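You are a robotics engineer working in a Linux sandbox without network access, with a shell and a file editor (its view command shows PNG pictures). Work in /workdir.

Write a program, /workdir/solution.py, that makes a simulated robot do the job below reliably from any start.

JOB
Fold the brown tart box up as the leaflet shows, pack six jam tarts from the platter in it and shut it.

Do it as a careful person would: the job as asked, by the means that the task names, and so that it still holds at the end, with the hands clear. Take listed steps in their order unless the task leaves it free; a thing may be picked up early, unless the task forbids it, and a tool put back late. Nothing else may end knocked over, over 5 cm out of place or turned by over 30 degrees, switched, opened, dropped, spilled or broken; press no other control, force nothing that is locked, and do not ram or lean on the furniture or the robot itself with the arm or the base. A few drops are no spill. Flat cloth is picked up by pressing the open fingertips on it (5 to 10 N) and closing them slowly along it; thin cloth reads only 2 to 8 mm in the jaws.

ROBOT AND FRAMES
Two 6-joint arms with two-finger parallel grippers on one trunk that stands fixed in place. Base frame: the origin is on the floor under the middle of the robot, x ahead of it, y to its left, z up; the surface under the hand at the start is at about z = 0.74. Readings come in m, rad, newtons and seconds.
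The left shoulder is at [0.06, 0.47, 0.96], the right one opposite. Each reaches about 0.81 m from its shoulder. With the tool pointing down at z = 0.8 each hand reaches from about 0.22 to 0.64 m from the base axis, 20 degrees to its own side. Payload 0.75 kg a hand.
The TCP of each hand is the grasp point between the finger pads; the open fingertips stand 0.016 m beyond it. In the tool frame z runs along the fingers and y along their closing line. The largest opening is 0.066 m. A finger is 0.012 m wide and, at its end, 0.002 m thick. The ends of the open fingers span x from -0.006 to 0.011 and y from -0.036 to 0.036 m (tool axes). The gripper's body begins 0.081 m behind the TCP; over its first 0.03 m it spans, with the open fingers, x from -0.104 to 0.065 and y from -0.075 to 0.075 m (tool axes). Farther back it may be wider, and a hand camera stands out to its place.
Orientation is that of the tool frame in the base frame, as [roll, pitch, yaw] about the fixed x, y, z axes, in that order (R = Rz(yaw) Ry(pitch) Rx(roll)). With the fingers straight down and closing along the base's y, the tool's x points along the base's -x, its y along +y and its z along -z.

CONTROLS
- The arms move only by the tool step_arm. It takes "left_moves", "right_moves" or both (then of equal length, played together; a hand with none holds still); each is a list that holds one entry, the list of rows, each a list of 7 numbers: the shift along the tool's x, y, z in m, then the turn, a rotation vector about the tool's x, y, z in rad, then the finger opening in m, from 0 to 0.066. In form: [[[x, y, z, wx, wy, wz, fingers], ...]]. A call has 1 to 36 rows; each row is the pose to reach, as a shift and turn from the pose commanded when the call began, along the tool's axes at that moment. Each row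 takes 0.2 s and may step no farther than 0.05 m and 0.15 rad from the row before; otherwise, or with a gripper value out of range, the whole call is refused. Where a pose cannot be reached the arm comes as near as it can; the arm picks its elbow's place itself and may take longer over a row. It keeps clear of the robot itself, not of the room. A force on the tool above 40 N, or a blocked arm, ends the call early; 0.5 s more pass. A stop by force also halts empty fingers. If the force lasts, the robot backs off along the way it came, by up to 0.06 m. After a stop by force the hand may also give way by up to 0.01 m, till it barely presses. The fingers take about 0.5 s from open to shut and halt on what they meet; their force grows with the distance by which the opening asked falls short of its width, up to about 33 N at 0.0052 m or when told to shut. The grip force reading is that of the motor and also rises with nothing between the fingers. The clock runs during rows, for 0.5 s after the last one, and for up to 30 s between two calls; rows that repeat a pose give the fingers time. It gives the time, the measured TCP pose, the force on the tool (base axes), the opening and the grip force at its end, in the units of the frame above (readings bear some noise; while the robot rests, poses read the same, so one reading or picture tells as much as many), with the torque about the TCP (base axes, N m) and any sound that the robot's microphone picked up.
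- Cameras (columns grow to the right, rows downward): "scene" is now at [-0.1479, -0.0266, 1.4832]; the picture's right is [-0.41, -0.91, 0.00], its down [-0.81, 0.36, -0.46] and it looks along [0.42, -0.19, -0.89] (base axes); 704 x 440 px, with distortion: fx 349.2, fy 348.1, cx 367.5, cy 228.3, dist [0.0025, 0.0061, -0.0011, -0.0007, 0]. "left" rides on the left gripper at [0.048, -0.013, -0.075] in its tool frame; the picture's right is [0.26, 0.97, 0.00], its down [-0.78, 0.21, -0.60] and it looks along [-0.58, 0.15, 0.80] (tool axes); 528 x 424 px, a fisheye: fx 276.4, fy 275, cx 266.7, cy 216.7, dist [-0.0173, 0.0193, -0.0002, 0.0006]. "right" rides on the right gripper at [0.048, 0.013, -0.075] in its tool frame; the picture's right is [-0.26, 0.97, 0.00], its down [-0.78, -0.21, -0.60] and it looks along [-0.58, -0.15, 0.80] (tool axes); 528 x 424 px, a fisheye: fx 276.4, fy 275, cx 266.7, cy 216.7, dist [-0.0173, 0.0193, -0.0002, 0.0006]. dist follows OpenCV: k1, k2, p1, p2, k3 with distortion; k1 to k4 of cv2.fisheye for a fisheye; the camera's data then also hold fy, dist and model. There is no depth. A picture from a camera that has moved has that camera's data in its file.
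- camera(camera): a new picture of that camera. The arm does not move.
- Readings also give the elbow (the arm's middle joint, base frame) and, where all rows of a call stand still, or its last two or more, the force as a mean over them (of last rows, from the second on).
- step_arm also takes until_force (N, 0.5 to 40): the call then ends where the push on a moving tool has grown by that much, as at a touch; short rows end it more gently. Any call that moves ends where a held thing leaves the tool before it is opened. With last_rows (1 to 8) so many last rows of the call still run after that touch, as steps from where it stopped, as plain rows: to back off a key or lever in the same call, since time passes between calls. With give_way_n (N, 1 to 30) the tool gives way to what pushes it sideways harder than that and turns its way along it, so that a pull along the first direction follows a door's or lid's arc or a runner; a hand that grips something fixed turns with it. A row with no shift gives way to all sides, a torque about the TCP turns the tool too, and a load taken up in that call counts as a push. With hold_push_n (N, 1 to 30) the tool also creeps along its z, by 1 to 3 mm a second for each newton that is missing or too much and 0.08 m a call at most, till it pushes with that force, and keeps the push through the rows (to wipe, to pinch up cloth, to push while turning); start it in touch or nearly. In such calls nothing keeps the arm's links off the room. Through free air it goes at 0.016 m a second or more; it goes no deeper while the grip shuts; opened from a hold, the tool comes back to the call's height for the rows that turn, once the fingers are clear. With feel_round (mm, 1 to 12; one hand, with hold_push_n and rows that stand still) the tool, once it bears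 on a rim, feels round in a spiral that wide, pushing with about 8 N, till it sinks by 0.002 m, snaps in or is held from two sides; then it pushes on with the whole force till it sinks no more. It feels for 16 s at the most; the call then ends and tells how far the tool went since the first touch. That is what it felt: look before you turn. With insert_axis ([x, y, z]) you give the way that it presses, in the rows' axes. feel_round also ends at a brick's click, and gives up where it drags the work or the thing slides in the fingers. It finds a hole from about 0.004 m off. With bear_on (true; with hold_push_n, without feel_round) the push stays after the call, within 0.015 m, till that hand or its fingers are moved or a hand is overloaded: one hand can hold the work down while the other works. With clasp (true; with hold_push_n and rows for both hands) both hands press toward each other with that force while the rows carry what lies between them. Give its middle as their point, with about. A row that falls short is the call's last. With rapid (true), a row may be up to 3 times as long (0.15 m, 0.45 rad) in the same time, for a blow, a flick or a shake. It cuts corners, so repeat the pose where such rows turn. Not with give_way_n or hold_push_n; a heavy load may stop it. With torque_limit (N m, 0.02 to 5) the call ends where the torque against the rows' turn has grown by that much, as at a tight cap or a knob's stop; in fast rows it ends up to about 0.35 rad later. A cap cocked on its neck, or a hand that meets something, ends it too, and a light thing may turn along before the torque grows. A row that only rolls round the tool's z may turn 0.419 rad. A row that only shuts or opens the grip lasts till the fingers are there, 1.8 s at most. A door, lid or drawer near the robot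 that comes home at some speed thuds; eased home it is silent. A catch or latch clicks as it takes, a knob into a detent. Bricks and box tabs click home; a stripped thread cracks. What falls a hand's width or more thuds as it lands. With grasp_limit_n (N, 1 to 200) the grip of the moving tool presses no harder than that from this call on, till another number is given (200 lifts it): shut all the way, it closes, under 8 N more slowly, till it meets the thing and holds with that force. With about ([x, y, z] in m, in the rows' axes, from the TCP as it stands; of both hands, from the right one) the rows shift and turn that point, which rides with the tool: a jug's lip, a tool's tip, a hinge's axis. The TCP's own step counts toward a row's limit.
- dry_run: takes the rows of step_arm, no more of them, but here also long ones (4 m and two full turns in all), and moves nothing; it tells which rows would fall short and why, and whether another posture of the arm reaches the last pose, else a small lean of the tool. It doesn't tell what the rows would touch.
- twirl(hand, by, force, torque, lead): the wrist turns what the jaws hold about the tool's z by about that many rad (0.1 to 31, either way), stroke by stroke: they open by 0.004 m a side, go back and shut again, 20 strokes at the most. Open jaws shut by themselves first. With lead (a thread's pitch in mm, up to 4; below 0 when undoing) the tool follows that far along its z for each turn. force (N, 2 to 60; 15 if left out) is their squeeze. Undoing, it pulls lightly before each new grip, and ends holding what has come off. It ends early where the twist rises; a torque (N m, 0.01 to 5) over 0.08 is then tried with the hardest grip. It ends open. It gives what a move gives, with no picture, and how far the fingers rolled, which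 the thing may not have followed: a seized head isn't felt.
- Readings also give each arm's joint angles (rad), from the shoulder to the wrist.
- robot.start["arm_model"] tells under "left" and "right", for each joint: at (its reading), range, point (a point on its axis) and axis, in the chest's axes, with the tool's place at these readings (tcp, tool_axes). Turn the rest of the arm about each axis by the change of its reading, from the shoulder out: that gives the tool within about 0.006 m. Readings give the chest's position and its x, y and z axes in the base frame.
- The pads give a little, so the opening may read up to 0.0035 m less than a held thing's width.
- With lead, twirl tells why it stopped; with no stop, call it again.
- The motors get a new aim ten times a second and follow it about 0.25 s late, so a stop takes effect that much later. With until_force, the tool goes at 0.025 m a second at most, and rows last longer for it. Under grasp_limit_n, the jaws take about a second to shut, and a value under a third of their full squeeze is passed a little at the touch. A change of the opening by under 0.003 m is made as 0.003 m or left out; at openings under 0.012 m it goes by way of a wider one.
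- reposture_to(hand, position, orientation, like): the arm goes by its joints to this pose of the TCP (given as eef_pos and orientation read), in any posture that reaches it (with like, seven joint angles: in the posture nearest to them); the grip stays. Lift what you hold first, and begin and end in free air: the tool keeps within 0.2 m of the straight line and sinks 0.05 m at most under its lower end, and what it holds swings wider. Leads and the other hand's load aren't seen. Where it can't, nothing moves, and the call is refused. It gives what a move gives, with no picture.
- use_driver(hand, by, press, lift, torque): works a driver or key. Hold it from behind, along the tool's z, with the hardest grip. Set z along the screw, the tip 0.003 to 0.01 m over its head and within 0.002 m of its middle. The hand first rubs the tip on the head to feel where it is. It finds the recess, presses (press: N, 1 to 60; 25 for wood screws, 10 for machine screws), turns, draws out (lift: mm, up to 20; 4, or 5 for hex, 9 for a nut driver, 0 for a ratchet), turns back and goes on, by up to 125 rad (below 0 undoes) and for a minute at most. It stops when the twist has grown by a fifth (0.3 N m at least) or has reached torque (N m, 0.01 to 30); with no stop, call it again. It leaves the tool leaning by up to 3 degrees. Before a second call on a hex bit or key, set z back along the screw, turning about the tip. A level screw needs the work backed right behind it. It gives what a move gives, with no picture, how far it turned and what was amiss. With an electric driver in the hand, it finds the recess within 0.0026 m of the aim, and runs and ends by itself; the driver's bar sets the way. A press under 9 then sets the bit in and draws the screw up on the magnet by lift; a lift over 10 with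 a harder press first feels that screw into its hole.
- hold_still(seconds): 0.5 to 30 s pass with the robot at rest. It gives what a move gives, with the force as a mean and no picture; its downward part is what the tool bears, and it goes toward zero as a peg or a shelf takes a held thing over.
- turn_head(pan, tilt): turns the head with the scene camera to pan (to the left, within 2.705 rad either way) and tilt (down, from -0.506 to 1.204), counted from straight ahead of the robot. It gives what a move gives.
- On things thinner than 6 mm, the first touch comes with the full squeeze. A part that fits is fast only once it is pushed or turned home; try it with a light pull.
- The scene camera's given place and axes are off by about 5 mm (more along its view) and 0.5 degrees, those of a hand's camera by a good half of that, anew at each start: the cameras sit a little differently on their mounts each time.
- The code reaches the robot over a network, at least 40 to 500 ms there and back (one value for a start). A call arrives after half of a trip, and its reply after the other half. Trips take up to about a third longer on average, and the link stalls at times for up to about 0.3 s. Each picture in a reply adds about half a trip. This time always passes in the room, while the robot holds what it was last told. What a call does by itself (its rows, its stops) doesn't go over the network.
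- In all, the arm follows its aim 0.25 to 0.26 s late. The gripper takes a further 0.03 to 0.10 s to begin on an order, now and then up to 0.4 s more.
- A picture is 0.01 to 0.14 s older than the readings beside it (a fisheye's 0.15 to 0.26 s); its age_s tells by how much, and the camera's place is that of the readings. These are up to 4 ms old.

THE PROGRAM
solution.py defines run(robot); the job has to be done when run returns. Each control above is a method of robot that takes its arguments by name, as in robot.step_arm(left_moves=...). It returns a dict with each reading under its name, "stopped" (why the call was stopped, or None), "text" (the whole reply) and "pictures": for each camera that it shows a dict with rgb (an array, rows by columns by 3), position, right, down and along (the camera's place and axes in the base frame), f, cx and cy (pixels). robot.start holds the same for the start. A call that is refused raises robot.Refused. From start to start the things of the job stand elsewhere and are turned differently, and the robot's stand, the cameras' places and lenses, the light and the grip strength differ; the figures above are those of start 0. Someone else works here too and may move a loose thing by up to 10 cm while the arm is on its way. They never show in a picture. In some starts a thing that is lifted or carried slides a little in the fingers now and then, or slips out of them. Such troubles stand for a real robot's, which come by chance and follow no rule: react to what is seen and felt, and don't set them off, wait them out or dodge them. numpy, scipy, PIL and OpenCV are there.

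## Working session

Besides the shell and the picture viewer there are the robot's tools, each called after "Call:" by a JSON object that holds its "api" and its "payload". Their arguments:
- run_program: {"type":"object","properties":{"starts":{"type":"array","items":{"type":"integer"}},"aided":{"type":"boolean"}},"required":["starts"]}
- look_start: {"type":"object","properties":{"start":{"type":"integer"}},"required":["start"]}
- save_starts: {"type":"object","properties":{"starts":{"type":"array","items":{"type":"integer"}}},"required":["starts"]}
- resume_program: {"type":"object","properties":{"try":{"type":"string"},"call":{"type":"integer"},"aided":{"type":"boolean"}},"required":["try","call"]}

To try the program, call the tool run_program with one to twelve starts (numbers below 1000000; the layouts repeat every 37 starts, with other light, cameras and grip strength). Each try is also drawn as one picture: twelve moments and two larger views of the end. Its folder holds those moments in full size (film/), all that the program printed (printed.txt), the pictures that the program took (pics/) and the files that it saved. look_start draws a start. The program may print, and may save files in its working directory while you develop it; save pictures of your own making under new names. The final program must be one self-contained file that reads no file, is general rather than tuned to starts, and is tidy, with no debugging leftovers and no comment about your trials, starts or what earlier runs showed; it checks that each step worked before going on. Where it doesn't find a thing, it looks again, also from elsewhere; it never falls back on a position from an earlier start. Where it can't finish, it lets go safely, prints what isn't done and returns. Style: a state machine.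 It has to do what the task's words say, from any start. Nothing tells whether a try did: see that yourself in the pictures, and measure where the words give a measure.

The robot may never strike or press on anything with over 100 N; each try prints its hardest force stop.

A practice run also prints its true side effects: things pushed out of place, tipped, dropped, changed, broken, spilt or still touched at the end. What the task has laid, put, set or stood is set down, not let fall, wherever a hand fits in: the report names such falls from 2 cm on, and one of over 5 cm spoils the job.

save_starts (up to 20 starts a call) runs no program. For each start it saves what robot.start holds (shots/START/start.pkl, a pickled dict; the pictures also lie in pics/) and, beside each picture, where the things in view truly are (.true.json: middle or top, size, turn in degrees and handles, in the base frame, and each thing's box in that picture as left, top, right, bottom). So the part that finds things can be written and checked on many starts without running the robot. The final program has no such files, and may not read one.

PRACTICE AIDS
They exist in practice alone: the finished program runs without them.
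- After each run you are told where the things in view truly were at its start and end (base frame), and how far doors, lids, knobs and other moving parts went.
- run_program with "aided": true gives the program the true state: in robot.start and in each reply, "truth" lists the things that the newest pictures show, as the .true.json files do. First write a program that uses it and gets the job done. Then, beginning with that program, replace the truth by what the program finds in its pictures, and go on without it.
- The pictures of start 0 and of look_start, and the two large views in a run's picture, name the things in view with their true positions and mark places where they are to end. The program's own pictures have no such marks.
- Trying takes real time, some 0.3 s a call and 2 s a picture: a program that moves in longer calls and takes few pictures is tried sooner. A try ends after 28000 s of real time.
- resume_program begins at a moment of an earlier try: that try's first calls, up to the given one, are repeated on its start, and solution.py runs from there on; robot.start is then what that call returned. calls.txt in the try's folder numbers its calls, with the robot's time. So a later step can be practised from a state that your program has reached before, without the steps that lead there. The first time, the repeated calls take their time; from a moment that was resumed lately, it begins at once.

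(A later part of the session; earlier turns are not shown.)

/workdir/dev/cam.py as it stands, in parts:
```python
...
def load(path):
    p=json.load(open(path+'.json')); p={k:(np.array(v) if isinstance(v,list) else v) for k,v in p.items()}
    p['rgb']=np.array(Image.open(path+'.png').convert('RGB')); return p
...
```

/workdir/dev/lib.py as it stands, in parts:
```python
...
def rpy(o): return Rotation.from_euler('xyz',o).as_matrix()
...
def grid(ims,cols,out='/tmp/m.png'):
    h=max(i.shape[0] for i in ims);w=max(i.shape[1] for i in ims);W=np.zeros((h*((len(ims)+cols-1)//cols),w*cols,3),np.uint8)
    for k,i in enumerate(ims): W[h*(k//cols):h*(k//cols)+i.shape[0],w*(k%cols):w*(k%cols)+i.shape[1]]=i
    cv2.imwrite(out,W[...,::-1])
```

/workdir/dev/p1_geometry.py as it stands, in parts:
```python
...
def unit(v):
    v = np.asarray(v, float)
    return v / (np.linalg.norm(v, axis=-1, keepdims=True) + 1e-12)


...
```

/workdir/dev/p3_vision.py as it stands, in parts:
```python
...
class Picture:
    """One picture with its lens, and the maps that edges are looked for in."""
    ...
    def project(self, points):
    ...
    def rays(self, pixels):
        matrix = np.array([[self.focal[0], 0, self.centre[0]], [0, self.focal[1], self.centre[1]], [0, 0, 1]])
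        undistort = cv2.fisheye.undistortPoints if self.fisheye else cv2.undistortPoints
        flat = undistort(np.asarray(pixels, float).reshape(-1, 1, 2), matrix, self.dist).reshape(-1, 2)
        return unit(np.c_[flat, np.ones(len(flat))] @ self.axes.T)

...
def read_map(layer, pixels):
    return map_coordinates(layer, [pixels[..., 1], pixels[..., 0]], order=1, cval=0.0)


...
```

```bash
cd /workdir && cat dev/p4_motion.py dev/lib.py dev/dbg.py dev/ex.py dev/mont.py solution.py
```

```text
# ---------------------------------------------------------------- moving the arms

OPEN = 0.066
TIP = 0.016                                 # the fingertips beyond the TCP
SAG = np.array([0, 0.145, 0.13, 0.65, 0.5, 0]) * DEG            # per N m of weight
PLAY = np.array([0.3, 0.22, 0.28, 0.13, 0.12, 0.28]) * DEG      # half the dead band of friction
PLAY_BY_LOAD = np.array([0, 0.065, 0.05, 0, 0, 0]) * DEG
MOST_ROWS = 36


class Trouble(Exception):
    """A step didn't work."""


class Arm:
    """What is known of one arm: readings, the pose it aims at, and the command that gets it there."""

    def __init__(self, hand, estimate, reply):
        self.hand, self.estimate = hand, estimate
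        self.read(reply)
        self.grip = OPEN
        self.slack = np.zeros(6)        # where the joints stand in their dead bands
        self.bias = np.zeros(6)         # what the model of sag and friction misses here
        self.aim = self.joints.copy()
        self.command = self.joints - SAG * gravity_torque(hand, self.joints)

    def read(self, reply):
        hand = self.hand
        self.tool_reading = (np.array(reply[hand + "_eef_pos"]),
                             Rotation.from_euler("xyz", reply[hand + "_orientation"]).as_matrix())
        rough = np.delete(reply[hand + "_joint angles"], 2)
        fine = inverse(hand, *self.tool_reading, rough)
        self.joints = fine if abs(fine - rough).max() < 0.005 else rough
        self.force = np.array(reply.get(hand + "_mean force", reply[hand + "_ft_force"]))
        self.width = reply[hand + "_grip_width"]
        self.squeeze = reply[hand + "_gripper_force"]

    @property
    def true_joints(self):
        return self.estimate.true_joints(self.hand, self.joints)

    @property
    def pose(self):
        """Where the TCP truly is."""
        return forward(self.hand, self.true_joints)

    @property
    def aimed_joints(self):
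        return self.estimate.true_joints(self.hand, self.aim)

    @property
    def aimed_pose(self):
        return forward(self.hand, self.aimed_joints)

    def restart(self):
        """After a stop the robot takes the place it has got to as its command."""
        self.aim, self.slack = self.joints.copy(), np.zeros(6)
        self.command = self.joints - SAG * gravity_torque(self.hand, self.joints) + self.bias

    def commands(self, path):
        """Commands, with sag and friction made up for, for a list of (true joints, opening)."""
        result = []
        for q, grip in path:
            aim = self.estimate.reading_for(self.hand, q)
            load = gravity_torque(self.hand, aim)
            band = PLAY + PLAY_BY_LOAD * abs(load)
            self.slack = np.clip(self.slack + 8 * (aim - self.aim), -band, band)
            self.bias *= np.exp(-abs(aim - self.aim).max() / 0.8)
            self.aim, self.grip = aim, self.grip if grip is None else float(np.clip(grip, 0, OPEN))
            result.append((aim - SAG * load + self.slack + self.bias, self.grip))
        return result

    def correct(self):
        """Learns from how far the joints are off their aims; only for an arm that touches nothing."""
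        error = self.aim - self.joints
        band = PLAY + PLAY_BY_LOAD * abs(gravity_torque(self.hand, self.aim))
        off = abs(error) > np.array([0.05, 0.05, 0.07, 0.15, 0.12, 0.25]) * DEG
        onward = self.slack * np.sign(error) > 0.8 * band
        self.bias += off * error * np.where(onward, 1.0, 0.5)
        self.slack = np.where(off, np.sign(error) * band, self.slack)

    def rows(self, commands):
        position, axes = forward(self.hand, self.command)
        result = []
        for q, grip in commands:
            p, r = forward(self.hand, q)
            result.append([*map(float, axes.T @ (p - position)), *map(float, rotvec(axes.T @ r)), grip])
        self.command = commands[-1][0]
        return [result]

    def line(self, position, axes=None, grip=None, step=0.03, turn=0.1, start=None):
        """A straight path to a pose, as true joints."""
        q = self.aimed_joints if start is None else start
        p0, r0 = forward(self.hand, q)
        spin = np.zeros(3) if axes is None else rotvec(r0.T @ axes)
        count = max(1, int(np.ceil(max(np.linalg.norm(position - p0) / step, np.linalg.norm(spin) / turn))))
        return self.through([(p0 + (position - p0) * k / count, r0 @ rot(spin * k / count), grip)
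                             for k in range(1, count + 1)], q)

    def through(self, poses, start=None):
        """A path through (position, axes, opening), as true joints."""
        q, path = self.aimed_joints if start is None else start, []
        for position, axes, grip in poses:
            q = inverse(self.hand, position, axes, q)
            if joint_margin(q) < 0:
                raise Trouble(f"the {self.hand} hand can't reach {np.round(position, 3)}")
            path.append((q, grip))
        return path

    def swing(self, goal, grip=None, start=None):
        """A path that is straight in the joints."""
        q = self.aimed_joints if start is None else start
        poses = [forward(self.hand, q + (goal - q) * t) for t in np.linspace(0, 1, 21)]
        pace = max(max(np.linalg.norm(b[0] - a[0]) / 0.036, np.linalg.norm(rotvec(a[1].T @ b[1])) / 0.115)
                   for a, b in zip(poses, poses[1:]))
        count = max(1, int(np.ceil(max(20 * pace, abs(goal - q).max() / 0.15))))
        return [(q + (goal - q) * k / count, grip) for k in range(1, count + 1)]


class Rig:
    """The robot: both arms, the cameras and the estimate that they feed."""

    def __init__(self, robot):
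        self.robot = robot
        self.estimate = Estimate()
        self.arms = {hand: Arm(hand, self.estimate, robot.start) for hand in HANDS}
        self.heard = ""

    def take(self, reply):
        for arm in self.arms.values():
            arm.read(reply)
        self.reply = reply
        self.heard += reply["text"]
        return reply

    def play(self, paths, rest=0, **options):
        """Plays paths of one or both hands together.  Returns why the robot stopped, if it did."""
        length = max(len(path) for path in paths.values()) + rest
        paths = {hand: path + path[-1:] * (length - len(path)) for hand, path in paths.items()}
        first = 0
        while first < length:
            count = self.rows_that_fit(paths, first, length)
            moves = {hand + "_moves": self.arms[hand].rows(self.arms[hand].commands(path[first:first + count]))
                     for hand, path in paths.items()}
            reply = self.take(self.robot.step_arm(**moves, **options))
            if reply["stopped"] or "out of reach" in reply["text"]:
                for hand in paths:
                    self.arms[hand].restart()
                return reply["stopped"] or "out of reach"
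            first += count
        return None

    @staticmethod
    def rows_that_fit(paths, first, length):
        count = min(MOST_ROWS, length - first)
        for hand, path in paths.items():
            start = forward(hand, path[first][0])[1]
            for k in range(count):
                if np.linalg.norm(rotvec(start.T @ forward(hand, path[first + k][0])[1])) > 2.5:
                    count = k
                    break
        return count

    def settle(self, hand, within=0.8 * MM, tries=4):
        """Brings a free hand to its aim."""
        arm = self.arms[hand]
        for _ in range(tries):
            if np.linalg.norm(arm.pose[0] - arm.aimed_pose[0]) < within:
                return
            arm.correct()
            self.play({hand: [(arm.aimed_joints, None)]}, rest=1)

    def reposture(self, hand, q):
        """Goes to a posture by the joints, which also makes the command known exactly."""
        arm = self.arms[hand]
        arm.bias[:] = 0
        command = arm.commands([(q, None)])[0][0]
        position, axes = forward(hand, command)
        self.take(self.robot.reposture_to(
            hand=hand, position=position.tolist(), like=np.insert(command, 2, 0).tolist(),
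            orientation=Rotation.from_matrix(axes).as_euler("xyz").tolist()))
        arm.command = command

    def picture(self, camera):
        data = self.robot.camera(camera=camera)["pictures"][camera]
        if camera == "scene":
            picture = Picture(camera, data)
        else:
            self.take(self.robot.hold_still(seconds=0.5))
            arm = self.arms[camera]
            picture = Picture(camera, data, arm.joints, arm.tool_reading)
        self.estimate.place_camera(picture)
        return picture

import glob,pickle,json,sys,os
for _f in sorted(glob.glob('/workdir/dev/p[0-9]*_*.py')): exec(compile(open(_f).read(),_f,'exec'))
np.set_printoptions(precision=2,suppress=True,linewidth=200)
def rpy(o): return Rotation.from_euler('xyz',o).as_matrix()
def overlay(pic,s=2):
    im=cv2.resize(pic.rgb,None,fx=s,fy=s,interpolation=cv2.INTER_CUBIC)
    if hasattr(pic,'edges'):
        for u,m in zip(pic.edges['pixels'],pic.matched): cv2.circle(im,tuple(int(round(a)) for a in (u+.5)*s-.5),1,(0,0,255) if m else (255,0,0),-1)
    return im
def grid(ims,cols,out='/tmp/m.png'):
    h=max(i.shape[0] for i in ims);w=max(i.shape[1] for i in ims);W=np.zeros((h*((len(ims)+cols-1)//cols),w*cols,3),np.uint8)
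    for k,i in enumerate(ims): W[h*(k//cols):h*(k//cols)+i.shape[0],w*(k%cols):w*(k%cols)+i.shape[1]]=i
    cv2.imwrite(out,W[...,::-1])
from lib import *
import time
class Spy:
    """Wraps the robot: counts calls, keeps truth."""
    def __init__(s,robot,n=0): s._r=robot;s.n=n;s.start=robot.start;s.Refused=robot.Refused;s.truth={};s.note(robot.start)
    def note(s,r):
        for t in r.get('truth') or []: s.truth[t['name'].replace('brown tart box ','')]=t
        s.fresh=[t['name'].replace('brown tart box ','') for t in r.get('truth') or []]
    def __getattr__(s,k):
        f=getattr(s._r,k)
        def g(**a):
            r=f(**a);s.n+=1;s.note(r)
            ex=[l for l in r['text'].split('\n') if any(w in l for w in('sound','click','thud','stopped','reach','heard'))]
            if ex: print('   !',s.n,k,ex)
            return r
        return g
TN={'left side':'far side','right side':'near side','left front ear':'far front ear','right front ear':'near front ear','left back ear':'far back ear','right back ear':'near back ear','front wall':'front','wall top':'top','inner wall':'inner','back wall':'back','lid':'lid','lid flap':'flap','left lid wing':'far wing','right lid wing':'near wing'}
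def truth(spy):
    s=' '.join(f"{TN[k]}={spy.truth[k]['now']:.0f}" for k in spy.fresh if k in TN)
    if 'brown tart box' in spy.fresh: b=spy.truth['brown tart box'];s+=f" box={b['centre']} {wrap(b['yaw']-180,360)} tilt {b['tilt']}"
    return s
def save(rig,tag=''):
    spy=rig.robot;rig.robot=None
    pickle.dump(rig,open(f'state_{spy.n}.pkl','wb'));rig.robot=spy
    print(f'== saved {tag} at call {spy.n}')
def restore(robot,run,n):
    rig=pickle.load(open(f'/workdir/runs/{run}/state_{n}.pkl','rb'));rig.robot=Spy(robot,n);return rig
def keep(rig,pic,tag):
    cv2.imwrite(f'o{rig.robot.n:03d}_{tag}.png',overlay(pic)[...,::-1])
from dbg import *
def cam_pose(hand,eye,target,up):
    """tool pose that puts the camera at eye with target at picture's upper middle"""
    s=-SIDE[hand];v=unit([-0.2,-0.15*s,0.9]);d=unit(target-eye)
    A=tool_axes(v,EY);B=tool_axes(d,up);R=B@A.T
    return eye-R@np.array([.048,.013*s,-.075]),R
def calibrate(rig):
    e=rig.estimate
    rig.reposture('left',inverse('left',np.array([.33,.40,1.05]),DOWN))
    rig.reposture('right',inverse('right',np.array([.45,-.55,1.08]),DOWN))
    p=rig.picture('scene');sc,xy,yaw=find_flat_blank(p);e.put_box(xy,yaw,.012,.04);print(sc,e.fit(p))
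    h='right';a=rig.arms[h]
    for eye,tg,tw in(((0,-.1,.3),(0,-.08,0),0),((-.1,.08,.2),(0,.06,0),.6),((.08,-.0,.17),(0,.04,0),-.6),((-.05,-.25,.2),(0,-.2,0),1.3),((0.0,-.1,.2),(0,.0,0),-1.2)):
        P,R=cam_pose(h,e.origin+e.axes@eye,e.origin+e.axes@tg,rot_z(tw)@EY)
        q=inverse(h,P,R,a.aimed_joints)
        rig.play({h:a.swing(q)});p=rig.picture(h);sh=e.fit(p)
        print(round(sh,2),len(p.matched),e.x[OFFSETS[h]]/DEG,e.x[MOUNT[h]][:3]/MM,e.origin/MM,round(e.yaw/DEG,2),(a.pose[0]-a.aimed_pose[0])/MM)
    print(truth(rig.robot))
import sys,glob
from PIL import Image, ImageDraw
def mont(files,cols=3,scale=1.0,out='/tmp/m.png'):
    ims=[Image.open(f).convert('RGB') for f in files]
    w=int(max(i.width for i in ims)*scale);h=int(max(i.height for i in ims)*scale)
    W=Image.new('RGB',(w*cols,h*((len(ims)+cols-1)//cols)))
    for k,(i,f) in enumerate(zip(ims,files)):
        i=i.resize((int(i.width*scale),int(i.height*scale)),Image.LANCZOS); ImageDraw.Draw(i).text((3,3),f.split('/')[-1],fill=(255,255,0))
        W.paste(i,(w*(k%cols),h*(k//cols)))
    W.save(out)
if __name__=='__main__':
    mont(sys.argv[3:],int(sys.argv[1]),float(sys.argv[2]))
import sys;sys.path.insert(0,'/workdir/dev')
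from ex import *
def run(robot):
    rig=Rig(Spy(robot));calibrate(rig);save(rig)
    e=rig.estimate;L,Rr=rig.arms['left'],rig.arms['right']
    T=np.array([.38,-.03,.95]);out=[]
    rig.play({'right':Rr.swing(inverse('right',T,DOWN),.02)})
    P,R=cam_pose('left',T+[0,.19,.03],T+[0,0,.03],-EX*-1)
    print(P,R,inverse('left',P,R))
    R=tool_axes(unit([0,-.6,-.8]),EX);P=T+[0,.13,-.03]
    rig.play({'left':L.swing(inverse('left',P,R))})
    for yaw,g in((0,.02),(np.pi/2,.02),(np.pi/2,0.066),(np.pi/2,0),(-np.pi/2,.03)):
        rig.play({'right':Rr.line(T,rot_z(yaw)@DOWN,g)},rest=3);rig.settle('right')
        print((Rr.pose[0]-T)/MM)
        p=rig.picture('left');out.append((p,Rr.pose,Rr.width))
    pickle.dump(out,open('fing.pkl','wb'))
```

View /workdir/start0/pics/000_scene.png

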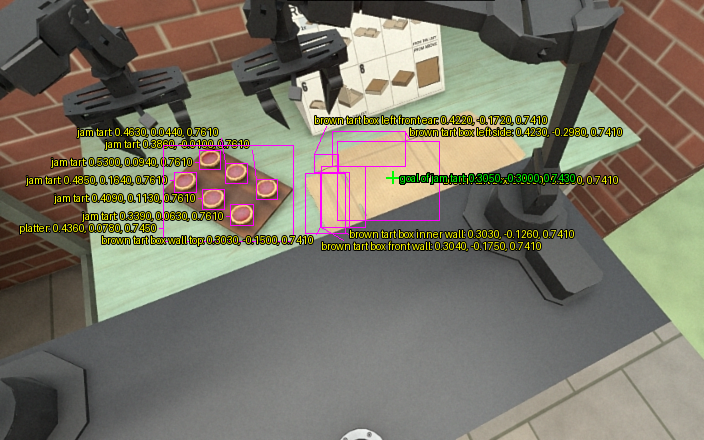

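```bash
cd /workdir && ls runs/*/pics | head -80; cat runs/010_start2/printed.txt; cat runs/010_start2/calls.txt | cut -c1-200 | head -40; cat shots/2/pics/000_scene.true.json | head -c 5000
```

```text
runs/003_start8/pics:
000_left.json
000_left.png
000_right.json
000_right.png
000_scene.json
000_scene.png

runs/004_start6/pics:
000_left.json
000_left.png
000_right.json
000_right.png
000_scene.json
000_scene.png
002_right.json
002_right.png
003_scene.json
003_scene.png
005_right.json
005_right.png
007_scene.json
007_scene.png

runs/005_start6/pics:
000_left.json
000_left.png
000_right.json
000_right.png
000_scene.json
000_scene.png
003_right.json
003_right.png
006_right.json
006_right.png
008_right.json
008_right.png
010_right.json
010_right.png
013_right.json
013_right.png
015_right.json
015_right.png
017_right.json
017_right.png
020_right.json
020_right.png
022_right.json
022_right.png
025_right.json
025_right.png

runs/006_start6/pics:
000_left.json
000_left.png
000_right.json
000_right.png
000_scene.json
000_scene.png
003_right.json
003_right.png
006_right.json
006_right.png
008_right.json
008_right.png
010_right.json
010_right.png
013_right.json
013_right.png
015_right.json
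015_right.png
018_right.json
018_right.png
019_scene.json
019_scene.png
021_right.json
021_right.png

runs/007_start1/pics:
000_left.json
0.9618625640869141 0.8587570621468926
0.96 310 [ 1.68  0.39  0.01 -2.72 -3.05 -2.59] [-0.14  0.02  1.15] [ 369.88 -245.36  741.5 ] 2.45 [-0.14  1.22 -2.4 ]
1.0 267 [ 1.44  0.29 -0.23 -2.47 -2.75 -2.77] [-1.5  -1.48  2.63] [ 371.3  -247.32  741.51] 2.54 [-3.13  0.75 -0.51]
1.0 283 [ 1.55  0.33 -0.23 -2.79 -2.44 -2.66] [-4.49 -0.78  2.75] [ 373.59 -245.76  741.5 ] 2.65 [-0.25  0.27 -0.62]
0.99 307 [ 1.6   0.3  -0.01 -2.83 -2.38 -2.56] [-5.66 -0.68  2.99] [ 373.46 -245.8   741.51] 2.65 [-1.01  1.38  0.93]
0.93 266 [ 1.53  0.1  -0.19 -2.96 -2.25 -2.69] [-5.39 -0.4   3.46] [ 373.53 -246.31  741.51] 2.65 [ 2.04 -0.46  0.82]
back=-0 far back ear=0 near back ear=0 far side=0 lid=0 near side=0 far wing=0 near wing=0 box=[0.364, -0.248, 0.741] 2.0 tilt 0
== saved  at call 18
[0.38 0.08 1.01] [[ 0.03  0.99 -0.16]
 [ 0.21 -0.16 -0.96]
 [-0.98  0.   -0.22]] [ 0.52  0.34  1.83 -1.55 -1.15  1.01]
[-0.09 -0.59  0.27]
   ! 29 step_arm ['stopped in row 2 (right hand): the arm was blocked (hand on the other arm); the commanded pose is now the measured one']
[ 17.28 -12.24  -1.41]
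   ! 35 step_arm ['stopped in row 2 (right hand): the arm was blocked (hand on the other arm); the commanded pose is now the measured one']
[ 16.53 -10.71  -4.14]
   ! 42 step_arm ['stopped in row 2 (right hand): the arm was blocked (hand on the other arm); the commanded pose is now the measured one']
[13.84 -8.2  -2.68]
Traceback (most recent call last):
  File "solution.py", line 13, in run
    rig.play({'right':Rr.line(T,rot_z(yaw)@DOWN,g)},rest=3);rig.settle('right')
                                                            ~~~~~~~~~~^^^^^^^^^
  File "/workdir/dev/p4_motion.py", line 171, in settle
    self.play({hand: [(arm.aimed_joints, None)]}, rest=1)
    ~~~~~~~~~^^^^^^^^^^^^^^^^^^^^^^^^^^^^^^^^^^^^^^^^^^^^
  File "/workdir/dev/p4_motion.py", line 145, in play
    reply = self.take(self.robot.step_arm(**moves, **options))
                      ~~~~~~~~~~~~~~~~~~~^^^^^^^^^^^^^^^^^^^^
  File "/workdir/dev/dbg.py", line 12, in g
    r=f(**a);s.n+=1;s.note(r)
Refused: row 1 steps farther than a row can; nothing moved
1 1.7 s reposture_to
2 3.7 s reposture_to
3 3.8 s camera
4 6.9 s step_arm
5 7.1 s camera
6 8.3 s hold_still
7 10.4 s step_arm
8 10.5 s camera
9 11.7 s hold_still
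10 15.3 s step_arm
11 15.4 s camera
12 16.6 s hold_still
13 21.1 s step_arm
14 21.2 s camera
15 22.4 s hold_still
16 27.7 s step_arm
17 27.8 s camera
18 29.0 s hold_still
19 32.9 s step_arm
20 37.3 s step_arm
21 38.7 s step_arm
22 39.7 s step_arm
23 40.8 s step_arm
24 40.9 s camera
25 42.0 s hold_still
26 46.5 s step_arm
27 47.5 s step_arm
28 48.5 s step_arm
29 49.8 s step_arm
30 49.9 s camera
31 51.0 s hold_still
32 52.5 s step_arm
33 53.5 s step_arm
34 54.5 s step_arm
35 55.7 s step_arm
36 55.8 s camera
37 57.0 s hold_still
38 58.4 s step_arm
39 59.4 s step_arm
40 60.4 s step_arm
{"time_s": 0.0, "things": [{"name": "brown tart box", "centre": [0.364, -0.248, 0.741], "size": [0.193, 0.203, 0.003], "yaw": -178.0, "tilt": 0, "foot_top_z": [0.74, 0.743], "box": [391, 243, 470, 301]}, {"name": "jam tart", "centre": [0.324, 0.174, 0.761], "size": [0.05, 0.05, 0.021], "yaw": 148.0, "tilt": 0, "foot_top_z": [0.75, 0.771], "box": [280, 278, 298, 294]}, {"name": "brown tart box inside", "top": [0.364, -0.249, 0.743], "size": [0.166, 0.166], "yaw": -178.0}, {"name": "jam tart", "centre": [0.498, 0.214, 0.761], "size": [0.05, 0.05, 0.021], "yaw": 138.0, "tilt": 0, "foot_top_z": [0.75, 0.771], "box": [274, 234, 290, 249]}, {"name": "jam tart", "centre": [0.432, 0.111, 0.761], "size": [0.05, 0.05, 0.021], "yaw": 108.0, "tilt": 0, "foot_top_z": [0.75, 0.771], "box": [305, 248, 321, 263]}, {"name": "jam tart", "centre": [0.513, 0.132, 0.761], "size": [0.05, 0.05, 0.021], "yaw": 150.0, "tilt": 0, "foot_top_z": [0.75, 0.771], "box": [300, 229, 315, 243]}, {"name": "jam tart", "centre": [0.408, 0.195, 0.761], "size": [0.05, 0.05, 0.021], "yaw": 125.0, "tilt": 0, "foot_top_z": [0.75, 0.771], "box": [277, 255, 293, 271]}, {"name": "jam tart", "centre": [0.341, 0.089, 0.761], "size": [0.05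, 0.05, 0.021], "yaw": -176.0, "tilt": 0, "foot_top_z": [0.75, 0.771], "box": [310, 271, 328, 288]}, {"name": "brown tart box wall top", "centre": [0.358, -0.1, 0.741], "moves": "turns", "axis": [1.0, 0.04, 0.0], "pivot": [0.358, -0.103, 0.741], "now": 0.0, "shut_open": [90.0, 0.0], "box": [376, 251, 387, 301]}, {"name": "brown tart box front wall", "centre": [0.359, -0.124, 0.741], "moves": "turns", "axis": [1.0, 0.04, 0.0], "pivot": [0.36, -0.146, 0.741], "now": -0.0, "shut_open": [90.0, 0.0], "box": [377, 248, 402, 303]}, {"name": "brown tart box inner wall", "centre": [0.357, -0.075, 0.741], "handles": [[0.356, -0.062, 0.741]], "moves": "turns", "axis": [1.0, 0.04, 0.0], "pivot": [0.358, -0.096, 0.741], "now": 0.0, "shut_open": [90.0, 0.0], "box": [363, 251, 386, 302]}, {"name": "brown tart box right front ear", "centre": [0.241, -0.127, 0.741], "handles": [[0.244, -0.106, 0.741]], "moves": "turns", "axis": [1.0, 0.04, 0.0], "pivot": [0.241, -0.155, 0.741], "now": 0.0, "shut_open": [90.0, 0.0], "box": [385, 301, 407, 315]}, {"name": "brown tart box left front ear", "centre": [0.477, -0.117, 0.741], "handles": [[0.467, -0.097, 0.741]], "moves": "turns", "axis": [1.0, 0.04, 0.0], "pivot": [0.479, -0.145, 0.741], "now": 0.0, "shut_open": [90.0, 0.0], "box": [374, 239, 391, 250]}, {"name": "brown tart box right side", "centre": [0.246, -0.253, 0.741], "moves": "turns", "axis": [-0.04, 1.0, 0.0], "pivot": [0.268, -0.252, 0.741], "now": 0.0, "shut_open": [90.0, 0.0], "box": [403, 293, 475, 315]}, {"name": "platter", "centre": [0.419, 0.152, 0.745], "size": [0.17, 0.27, 0.01], "yaw": 104.0, "tilt": 0, "foot_top_z": [0.74, 0.75], "box": [269, 227, 337, 308]}, {"name": "brown tart box left side", "centre": [0.482, -0.243, 0.741], "moves": "turns", "axis": [0.04, -1.0, 0.0], "pivot":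 [0.461, -0.244, 0.741], "now": 0.0, "shut_open": [90.0, 0.0], "box": [389, 233, 448, 248]}]}
```

```bash
cd /workdir && ls runs/010_start2/pics && python3 dev/mont.py 3 1.0 runs/010_start2/pics/0{03_scene,05_right,08_right,11_right,24_left,30_left}.png
```

```text
000_left.json
000_left.png
000_right.json
000_right.png
000_scene.json
000_scene.png
003_scene.json
003_scene.png
005_right.json
005_right.png
009_right.json
009_right.png
012_right.json
012_right.png
017_right.json
017_right.png
021_right.json
021_right.png
030_left.json
030_left.png
037_left.json
037_left.png
044_left.json
044_left.png
052_left.json
052_left.pngTraceback (most recent call last):
  File "/workdir/dev/mont.py", line 12, in <module>
    mont(sys.argv[3:],int(sys.argv[1]),float(sys.argv[2]))
    ~~~~^^^^^^^^^^^^^^^^^^^^^^^^^^^^^^^^^^^^^^^^^^^^^^^^^^
  File "/workdir/dev/mont.py", line 4, in mont
    ims=[Image.open(f).convert('RGB') for f in files]
         ~~~~~~~~~~^^^
    fp = builtins.open(filename, "rb")
FileNotFoundError: [Errno 2] No such file or directory: 'runs/010_start2/pics/008_right.png'
```

View /tmp/m.png

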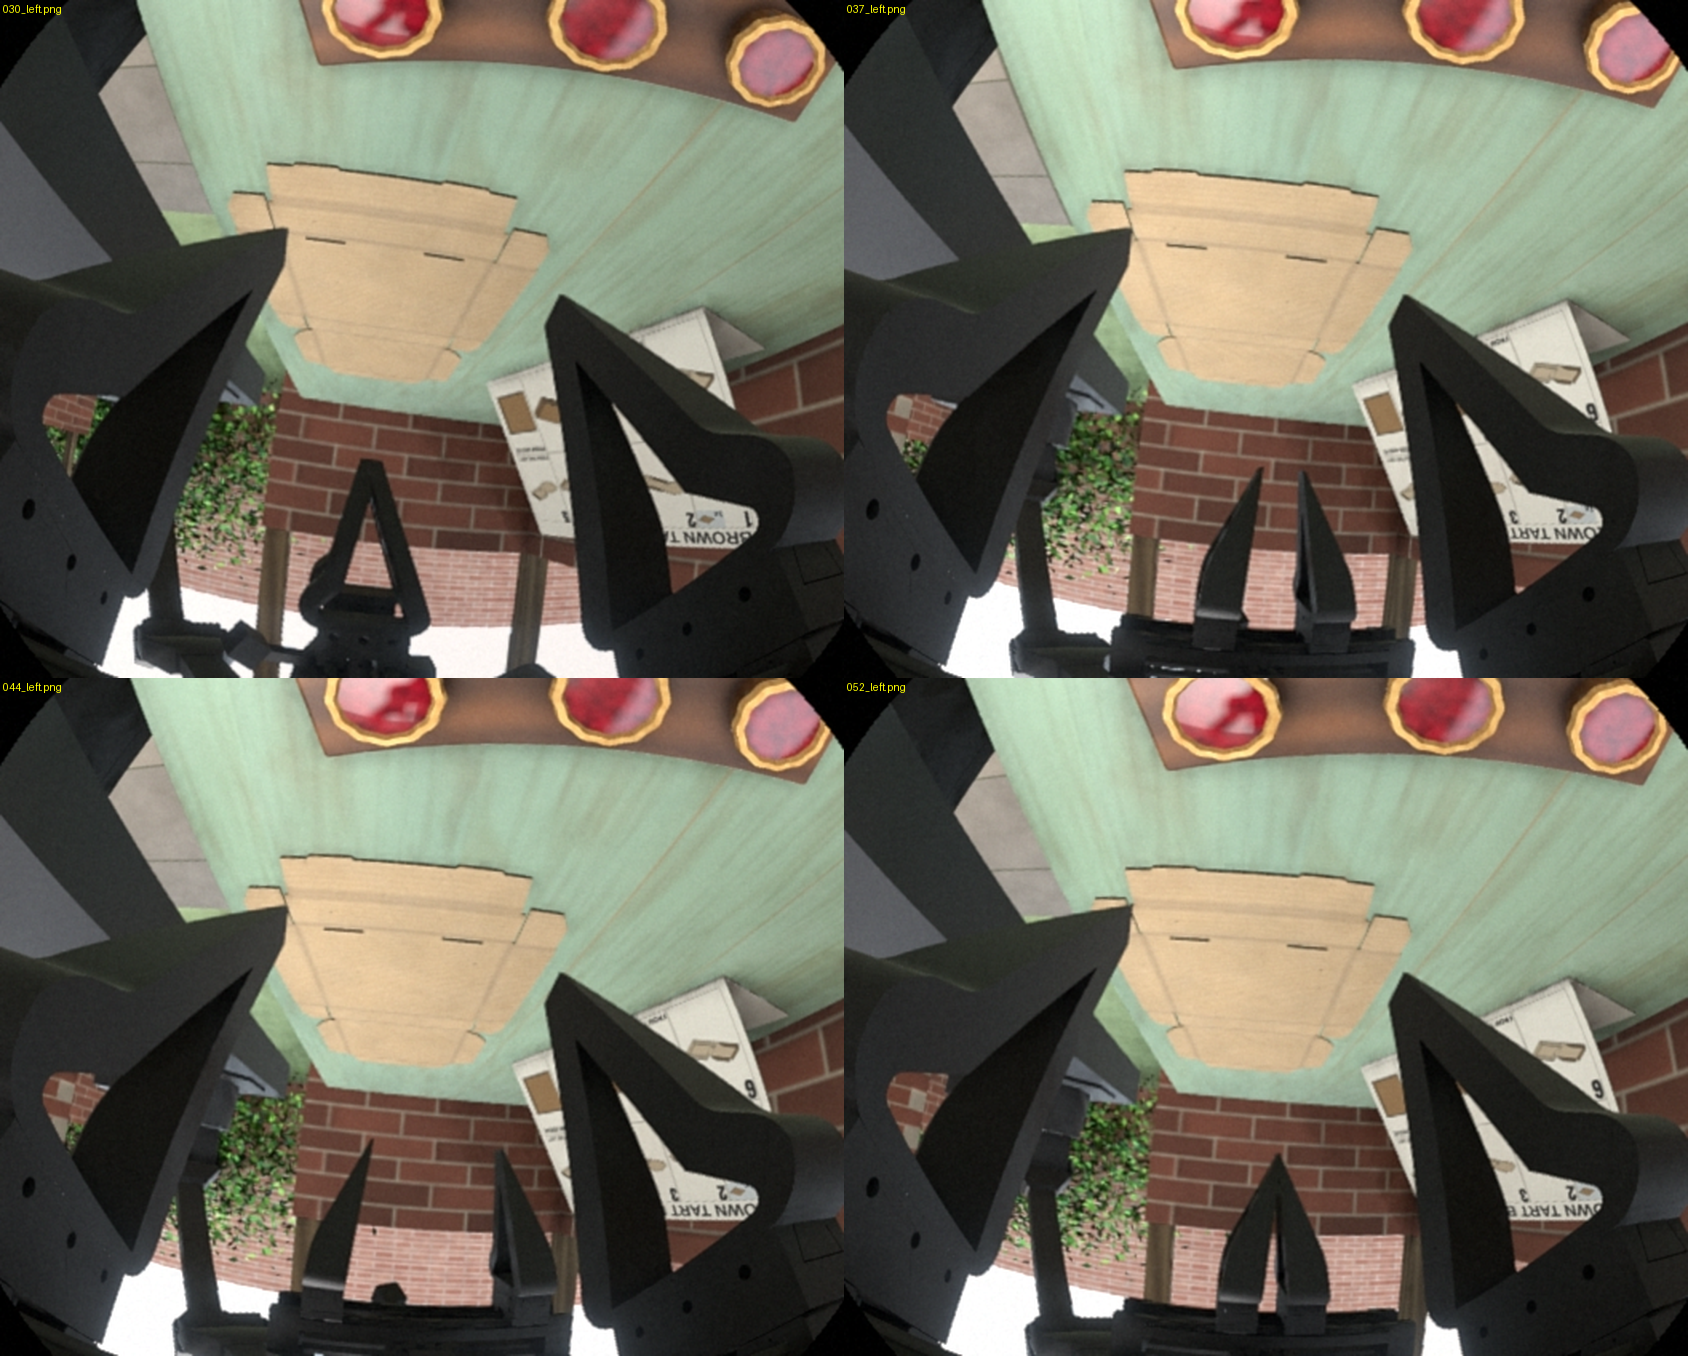

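```bash
cd /workdir && cat > /tmp/a.py <<'E'
import sys;sys.path.insert(0,'/workdir/dev')
from lib import *
ims=[]
for s in (2,5,9):
    st=pickle.load(open(f'/workdir/shots/{s}/start.pkl','rb'))
    for h in ('right','left'):
        im=st['pictures'][h]['rgb']
        g=(255*(im/255.)**0.6).astype(np.uint8)
        ims.append(cv2.resize(g[110:260,120:410],None,fx=3,fy=3,interpolation=cv2.INTER_CUBIC))
        tool=(np.array(st[h+'_eef_pos']),rpy(st[h+'_orientation']))
        p=Picture(h,st['pictures'][h],None,tool)
        print(s,h,p.mount[0]/MM,p.focal,p.centre,st[h+'_grip_width'])
        for y in (-.033,.033):
            for x in (-.006,.006):
                u=p.project(tool[0]+tool[1]@[x,y,.016]);cv2.circle(ims[-1],tuple(int(a) for a in ((u-[120,110]+.5)*3-.5)),2,(255,0,0),-1)
grid(ims,2)
E
python3 /tmp/a.py
```

```text
2 right [ 47.44  12.2  -73.84] [276.4 275. ] [266.7 216.7] 0.066
2 left [ 48.17 -12.91 -74.54] [276.4 275. ] [266.7 216.7] 0.066
5 right [ 49.14  12.77 -74.15] [276.4 275. ] [266.7 216.7] 0.0659
5 left [ 48.05 -12.7  -74.95] [276.4 275. ] [266.7 216.7] 0.0659
9 right [ 48.28  11.67 -73.71] [276.4 275. ] [266.7 216.7] 0.0659
9 left [ 48.18 -12.66 -74.78] [276.4 275. ] [266.7 216.7] 0.0659
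```

View /tmp/m.png

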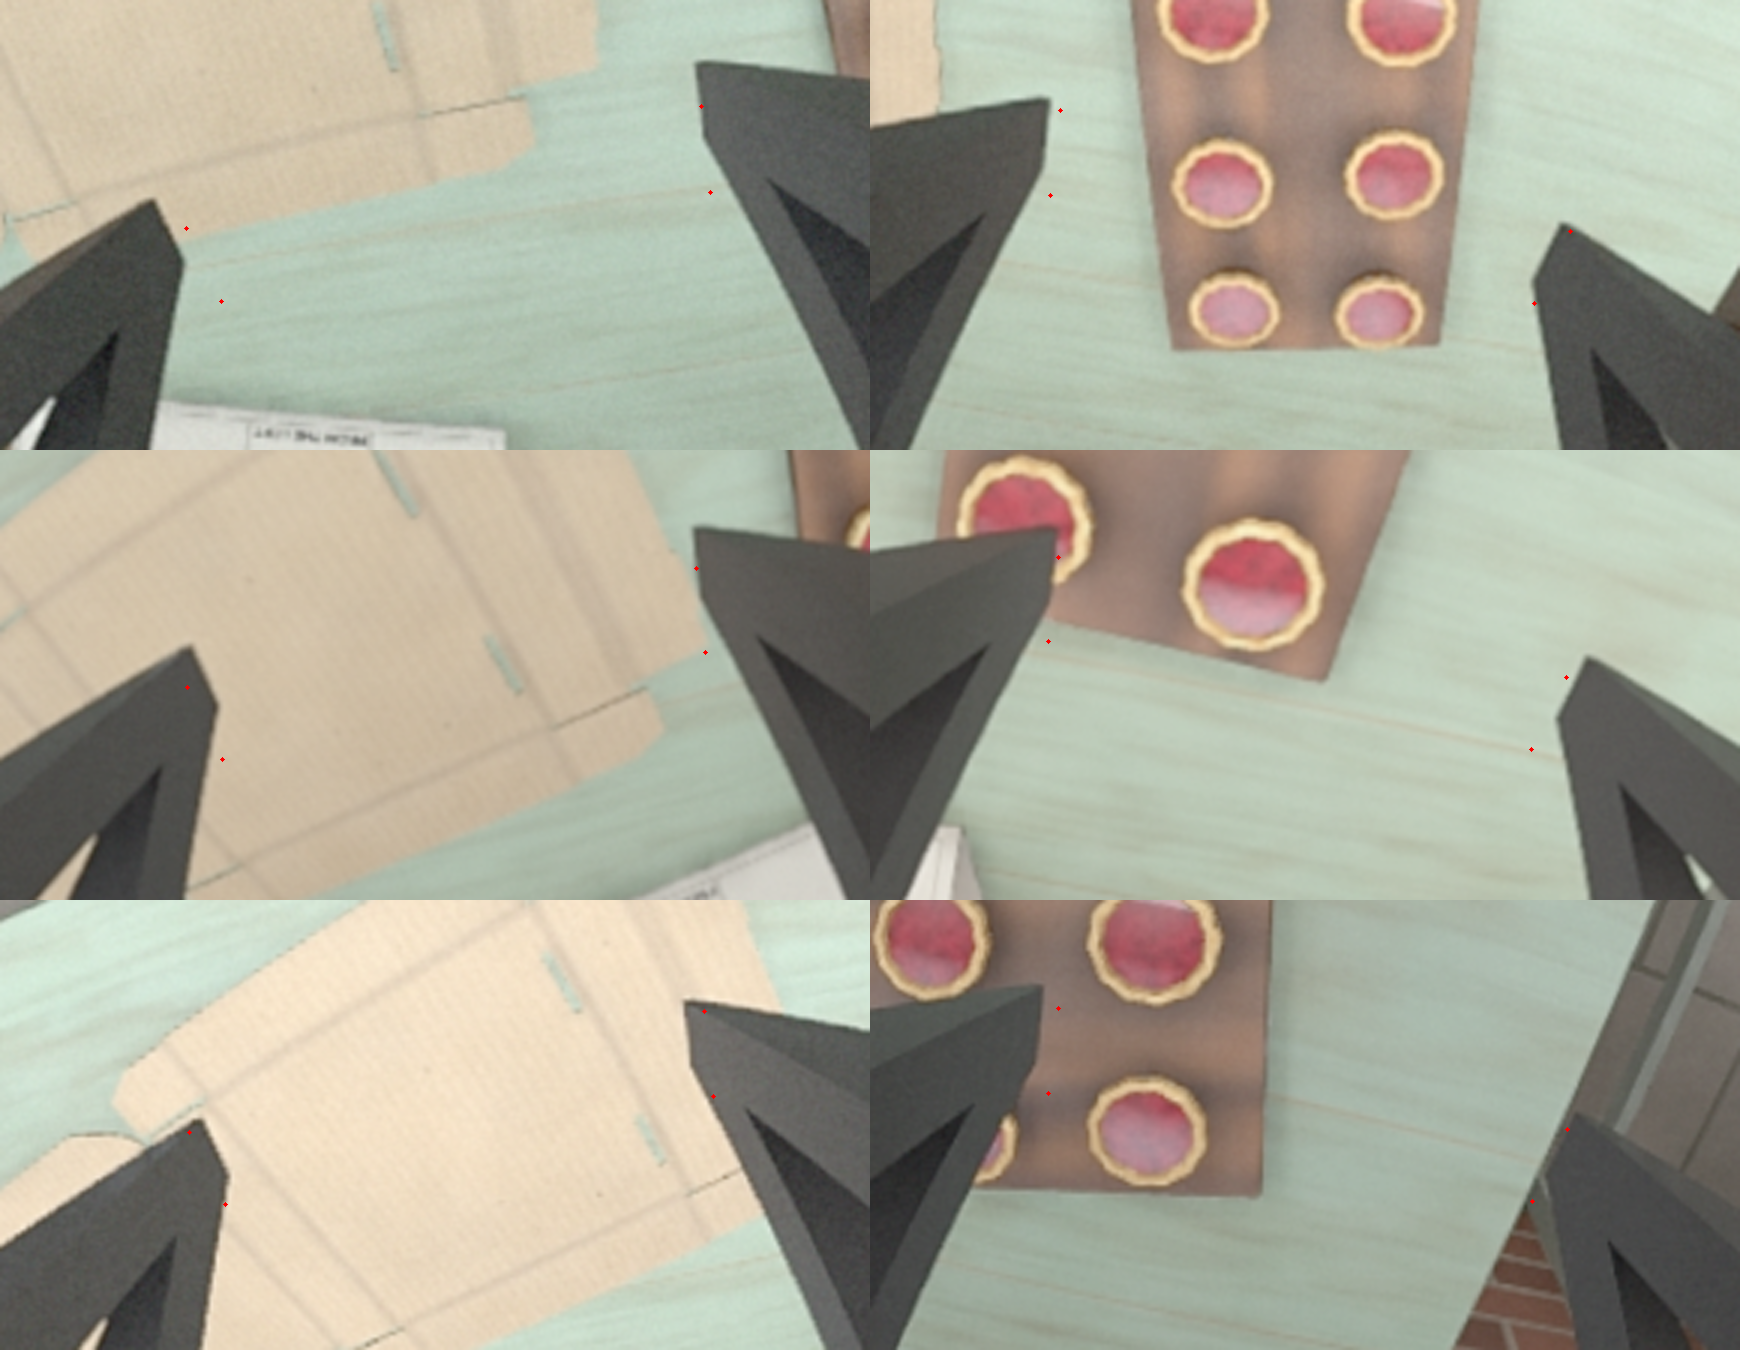

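```bash
cd /workdir && cat > /tmp/a.py <<'E'
import sys;sys.path.insert(0,'/workdir/dev')
from lib import *
from scipy.optimize import least_squares
# initial polygons (A,B,C,D) in px for right cam start 2
init={'right':[[(150,189),(171,176.5),(181,197.5),(177,222)],[(377,133),(352,130),(354,155),(365,177)]],
      'left':[[(155,147),(180,142),(177.5,165),(166,187)],[(372,196),(351,184),(341,204),(344,228)]]}
def score(L,poly,shifts):
    poly=np.array(poly,float);pts=[];ns=[]
    c=(poly[0]+poly[3])/2
    for a,b in zip(poly,poly[1:]):
        n=unit(b-a)[::-1]*[1,-1];n*=np.sign(n@((a+b)/2-c))
        for t in np.linspace(.1,.9,9): pts.append(a+(b-a)*t);ns.append(n)
    pts=np.array(pts);ns=np.array(ns)
    P=pts[None]+shifts[:,None]
    return np.clip(read_map(L,P+1.5*ns)-read_map(L,P-1.5*ns),0,.8).mean(1),pts,ns
data=[];ims=[]
for s in range(37):
    st=pickle.load(open(f'/workdir/shots/{s}/start.pkl','rb'))
    for h in ('right','left'):
        tool=(np.array(st[h+'_eef_pos']),rpy(st[h+'_orientation']))
        p=Picture(h,st['pictures'][h],None,tool)
        gray=cv2.GaussianBlur(p.rgb.astype(np.float32).mean(2),(0,0),.6)**2.2
        gray=gray**(1/2.2)
        res=[]
        for poly in init[h]:
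            sh=np.array([(x,y) for x in np.arange(-25,25.1,1) for y in np.arange(-25,25.1,1)])
            sc,pts,ns=score(p.light,poly,sh);b=sh[sc.argmax()]
            off=np.linspace(-4,4,65)
            prof=read_map(gray,(pts+b)[:,None]+off[None,:,None]*ns[:,None])
            g=np.gradient(prof,axis=1);g=cv2.GaussianBlur(g,(0,0),3,sigmaY=.01)
            e=pts+b+ns*off[g.argmax(1)][:,None]
            lines=[]
            for k in range(3):
                v=cv2.fitLine(e[9*k:9*k+9].astype(np.float32),cv2.DIST_HUBER,0,.01,.01).ravel();lines.append((v[2:],v[:2]))
            def X(l,m):
                t=np.linalg.solve(np.c_[l[1],-m[1]],m[0]-l[0]);return l[0]+t[0]*l[1]
            B,C=X(lines[0],lines[1]),X(lines[1],lines[2])
            A=B+lines[0][1]*np.sign(lines[0][1]@(np.array(poly[0])+b-B))*24;D=C+lines[2][1]*np.sign(lines[2][1]@(np.array(poly[3])+b-C))*24
            res.append((sc.max(),np.array([A,B,C,D])))
        data.append((s,h,p,res,st[h+'_grip_width']))
pickle.dump(data,open('/tmp/tips.pkl','wb'))
print(np.array([[r[0] for r in d[3]] for d in data]).T)
# fit: corners B,C symmetrical in y
good=[d for d in data if min(r[0] for r in d[3])>.6]
print(len(good))
def f(v):
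    r=[]
    for i,(s,h,p,res,w) in enumerate(good):
        m=v[6+6*i:12+6*i];p.eye=p.mount[0]+m[:3]*MM;p.axes=rot(m[3:]*DEG)@p.mount[1]
        for sg,(sc,q) in zip((-1,1),res):
            P=np.array([[v[0],sg*v[1],v[2]],[v[3],sg*v[4],v[5]]])*MM
            r+=list(((p.project(P)-q[1:3])/.5).ravel())
        r+=list(m[:3]/2.5)+list(m[3:]/.3)
    return np.array(r)
v0=np.r_[10,33,16,-1,33,16,np.zeros(6*len(good))]
o=least_squares(f,v0,loss='soft_l1');v=o.x
print(v[:6]);M=v[6:].reshape(-1,6);print(M.mean(0),M.std(0));print(np.std(o.fun.reshape(len(good),-1),0))
for h in HANDS: print(h,M[[d[1]==h for d in good]].mean(0))
# A and D directions: intersect with planes
for k,nm in ((0,'A'),(3,'D')):
  for j,sg in enumerate((-1,1)):
   for hh in HANDS:
    out=[]
    for i,(s,h,p,res,w) in enumerate(good):
        if h!=hh: continue
        m=M[i];p.eye=p.mount[0]+m[:3]*MM;p.axes=rot(m[3:]*DEG)@p.mount[1]
        d=p.rays(res[j][1][k])[0];t=(sg*.0333-p.eye[1])/d[1];out.append((p.eye+t*d)/MM)
    print(nm,sg,hh,np.mean(out,0),np.std(out,0))
E
time python3 /tmp/a.py
```

```text
[[0.8  0.65 0.8  0.55 0.8  0.8  0.8  0.68 0.8  0.79 0.8  0.6  0.8  0.7  0.8  0.65 0.8  0.47 0.8  0.43 0.8  0.69 0.8  0.55 0.8  0.71 0.8  0.8  0.8  0.67 0.8  0.68 0.8  0.77 0.8  0.66 0.8  0.61 0.8
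  0.73 0.8  0.8  0.8  0.59 0.8  0.55 0.8  0.71 0.8  0.78 0.8  0.72 0.8  0.65 0.8  0.8  0.8  0.66 0.8  0.48 0.8  0.79 0.8  0.76 0.8  0.79 0.8  0.46 0.8  0.57 0.8  0.68 0.8  0.71]
 [0.63 0.8  0.79 0.75 0.8  0.8  0.76 0.61 0.77 0.41 0.8  0.8  0.49 0.33 0.8  0.79 0.8  0.79 0.79 0.43 0.8  0.62 0.64 0.56 0.63 0.73 0.53 0.8  0.8  0.8  0.57 0.34 0.79 0.19 0.8  0.8  0.8  0.32 0.78
  0.78 0.79 0.38 0.78 0.8  0.8  0.8  0.8  0.63 0.8  0.8  0.76 0.8  0.71 0.8  0.8  0.38 0.8  0.78 0.8  0.39 0.8  0.8  0.8  0.8  0.79 0.8  0.72 0.8  0.75 0.79 0.8  0.8  0.8  0.8 ]]
55
[12.45 30.31  8.64  3.36 30.05  8.03]
[-0.01 -0.24 -0.12  0.    0.    0.02] [2.17 1.9  3.   0.08 0.03 0.2 ]
[1.01 0.55 1.87 3.07 0.45 0.64 0.51 1.2  0.87 0.76 1.2  0.26 0.11 0.67]
left [-0.18  1.11  0.15  0.05 -0.01 -0.17]
right [ 0.1  -1.07 -0.29 -0.03  0.    0.14]
A -1 left [ 17.17 -33.3   -7.5 ] [0.67 0.   1.73]
A -1 right [ 15.21 -33.3   -2.7 ] [0.23 0.   0.69]
A 1 left [15.27 33.3  -2.77] [0.33 0.   0.65]
A 1 right [17.15 33.3  -7.36] [0.6  0.   1.53]
D -1 left [ -6.01 -33.3    7.85] [0.69 0.   1.86]
D -1 right [ -2.68 -33.3    2.46] [0.22 0.   0.32]
D 1 left [-2.76 33.3   2.56] [0.63 0.   1.13]
D 1 right [-5.99 33.3   7.9 ] [0.73 0.   0.97]
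real	0m49.485s
user	0m54.744s
sys	0m1.115s
```

```bash
cd /workdir && cat > /tmp/b.py <<'E'
import sys;sys.path.insert(0,'/workdir/dev')
from lib import *
data=pickle.load(open('/tmp/tips.pkl','rb'))
for kind in (1,-1):
  for k in range(4):
    out=[]
    for s,h,p,res,w in data:
        side=-SIDE[h]*kind; sc,q=res[0 if side<0 else 1]
        if sc<.55: continue
        p.eye,p.axes=p.mount
        d=p.rays(q[k])[0];m=np.array([1,-SIDE[h],1]);out.append(np.r_[d*m,p.eye*m])
    o=np.array(out);d=np.median(o[:,:3],0);d=o[np.linalg.norm(o[:,:3]-d,axis=1)<.09,:3].mean(0);e=o[:,3:].mean(0)
    t=(kind*.033-e[1])/d[1];t2=(.016-e[2])/d[2]
    print(kind,'ABCD'[k],len(o),(e+t*d)/MM,(e+t2*d)/MM)
E
python3 /tmp/b.py
```

```text
1 A 68 [ 19.18  33.   -11.45] [ 6.54 41.8  16.  ]
1 B 68 [ 9.41 33.   16.22] [ 9.51 32.95 16.  ]
1 C 68 [-1.12 33.   16.63] [-0.77 32.86 16.  ]
1 D 68 [-2.42 33.    2.78] [-11.09  36.46  16.  ]
-1 A 65 [ 14.6  -33.    -1.31] [  6.65 -43.86  16.  ]
-1 B 65 [  9.15 -33.    16.27] [  9.26 -32.86  16.  ]
-1 C 65 [ -1.03 -33.    16.24] [ -0.9  -32.88  16.  ]
-1 D 65 [ -3.73 -33.     4.14] [-11.57 -39.92  16.  ]
```

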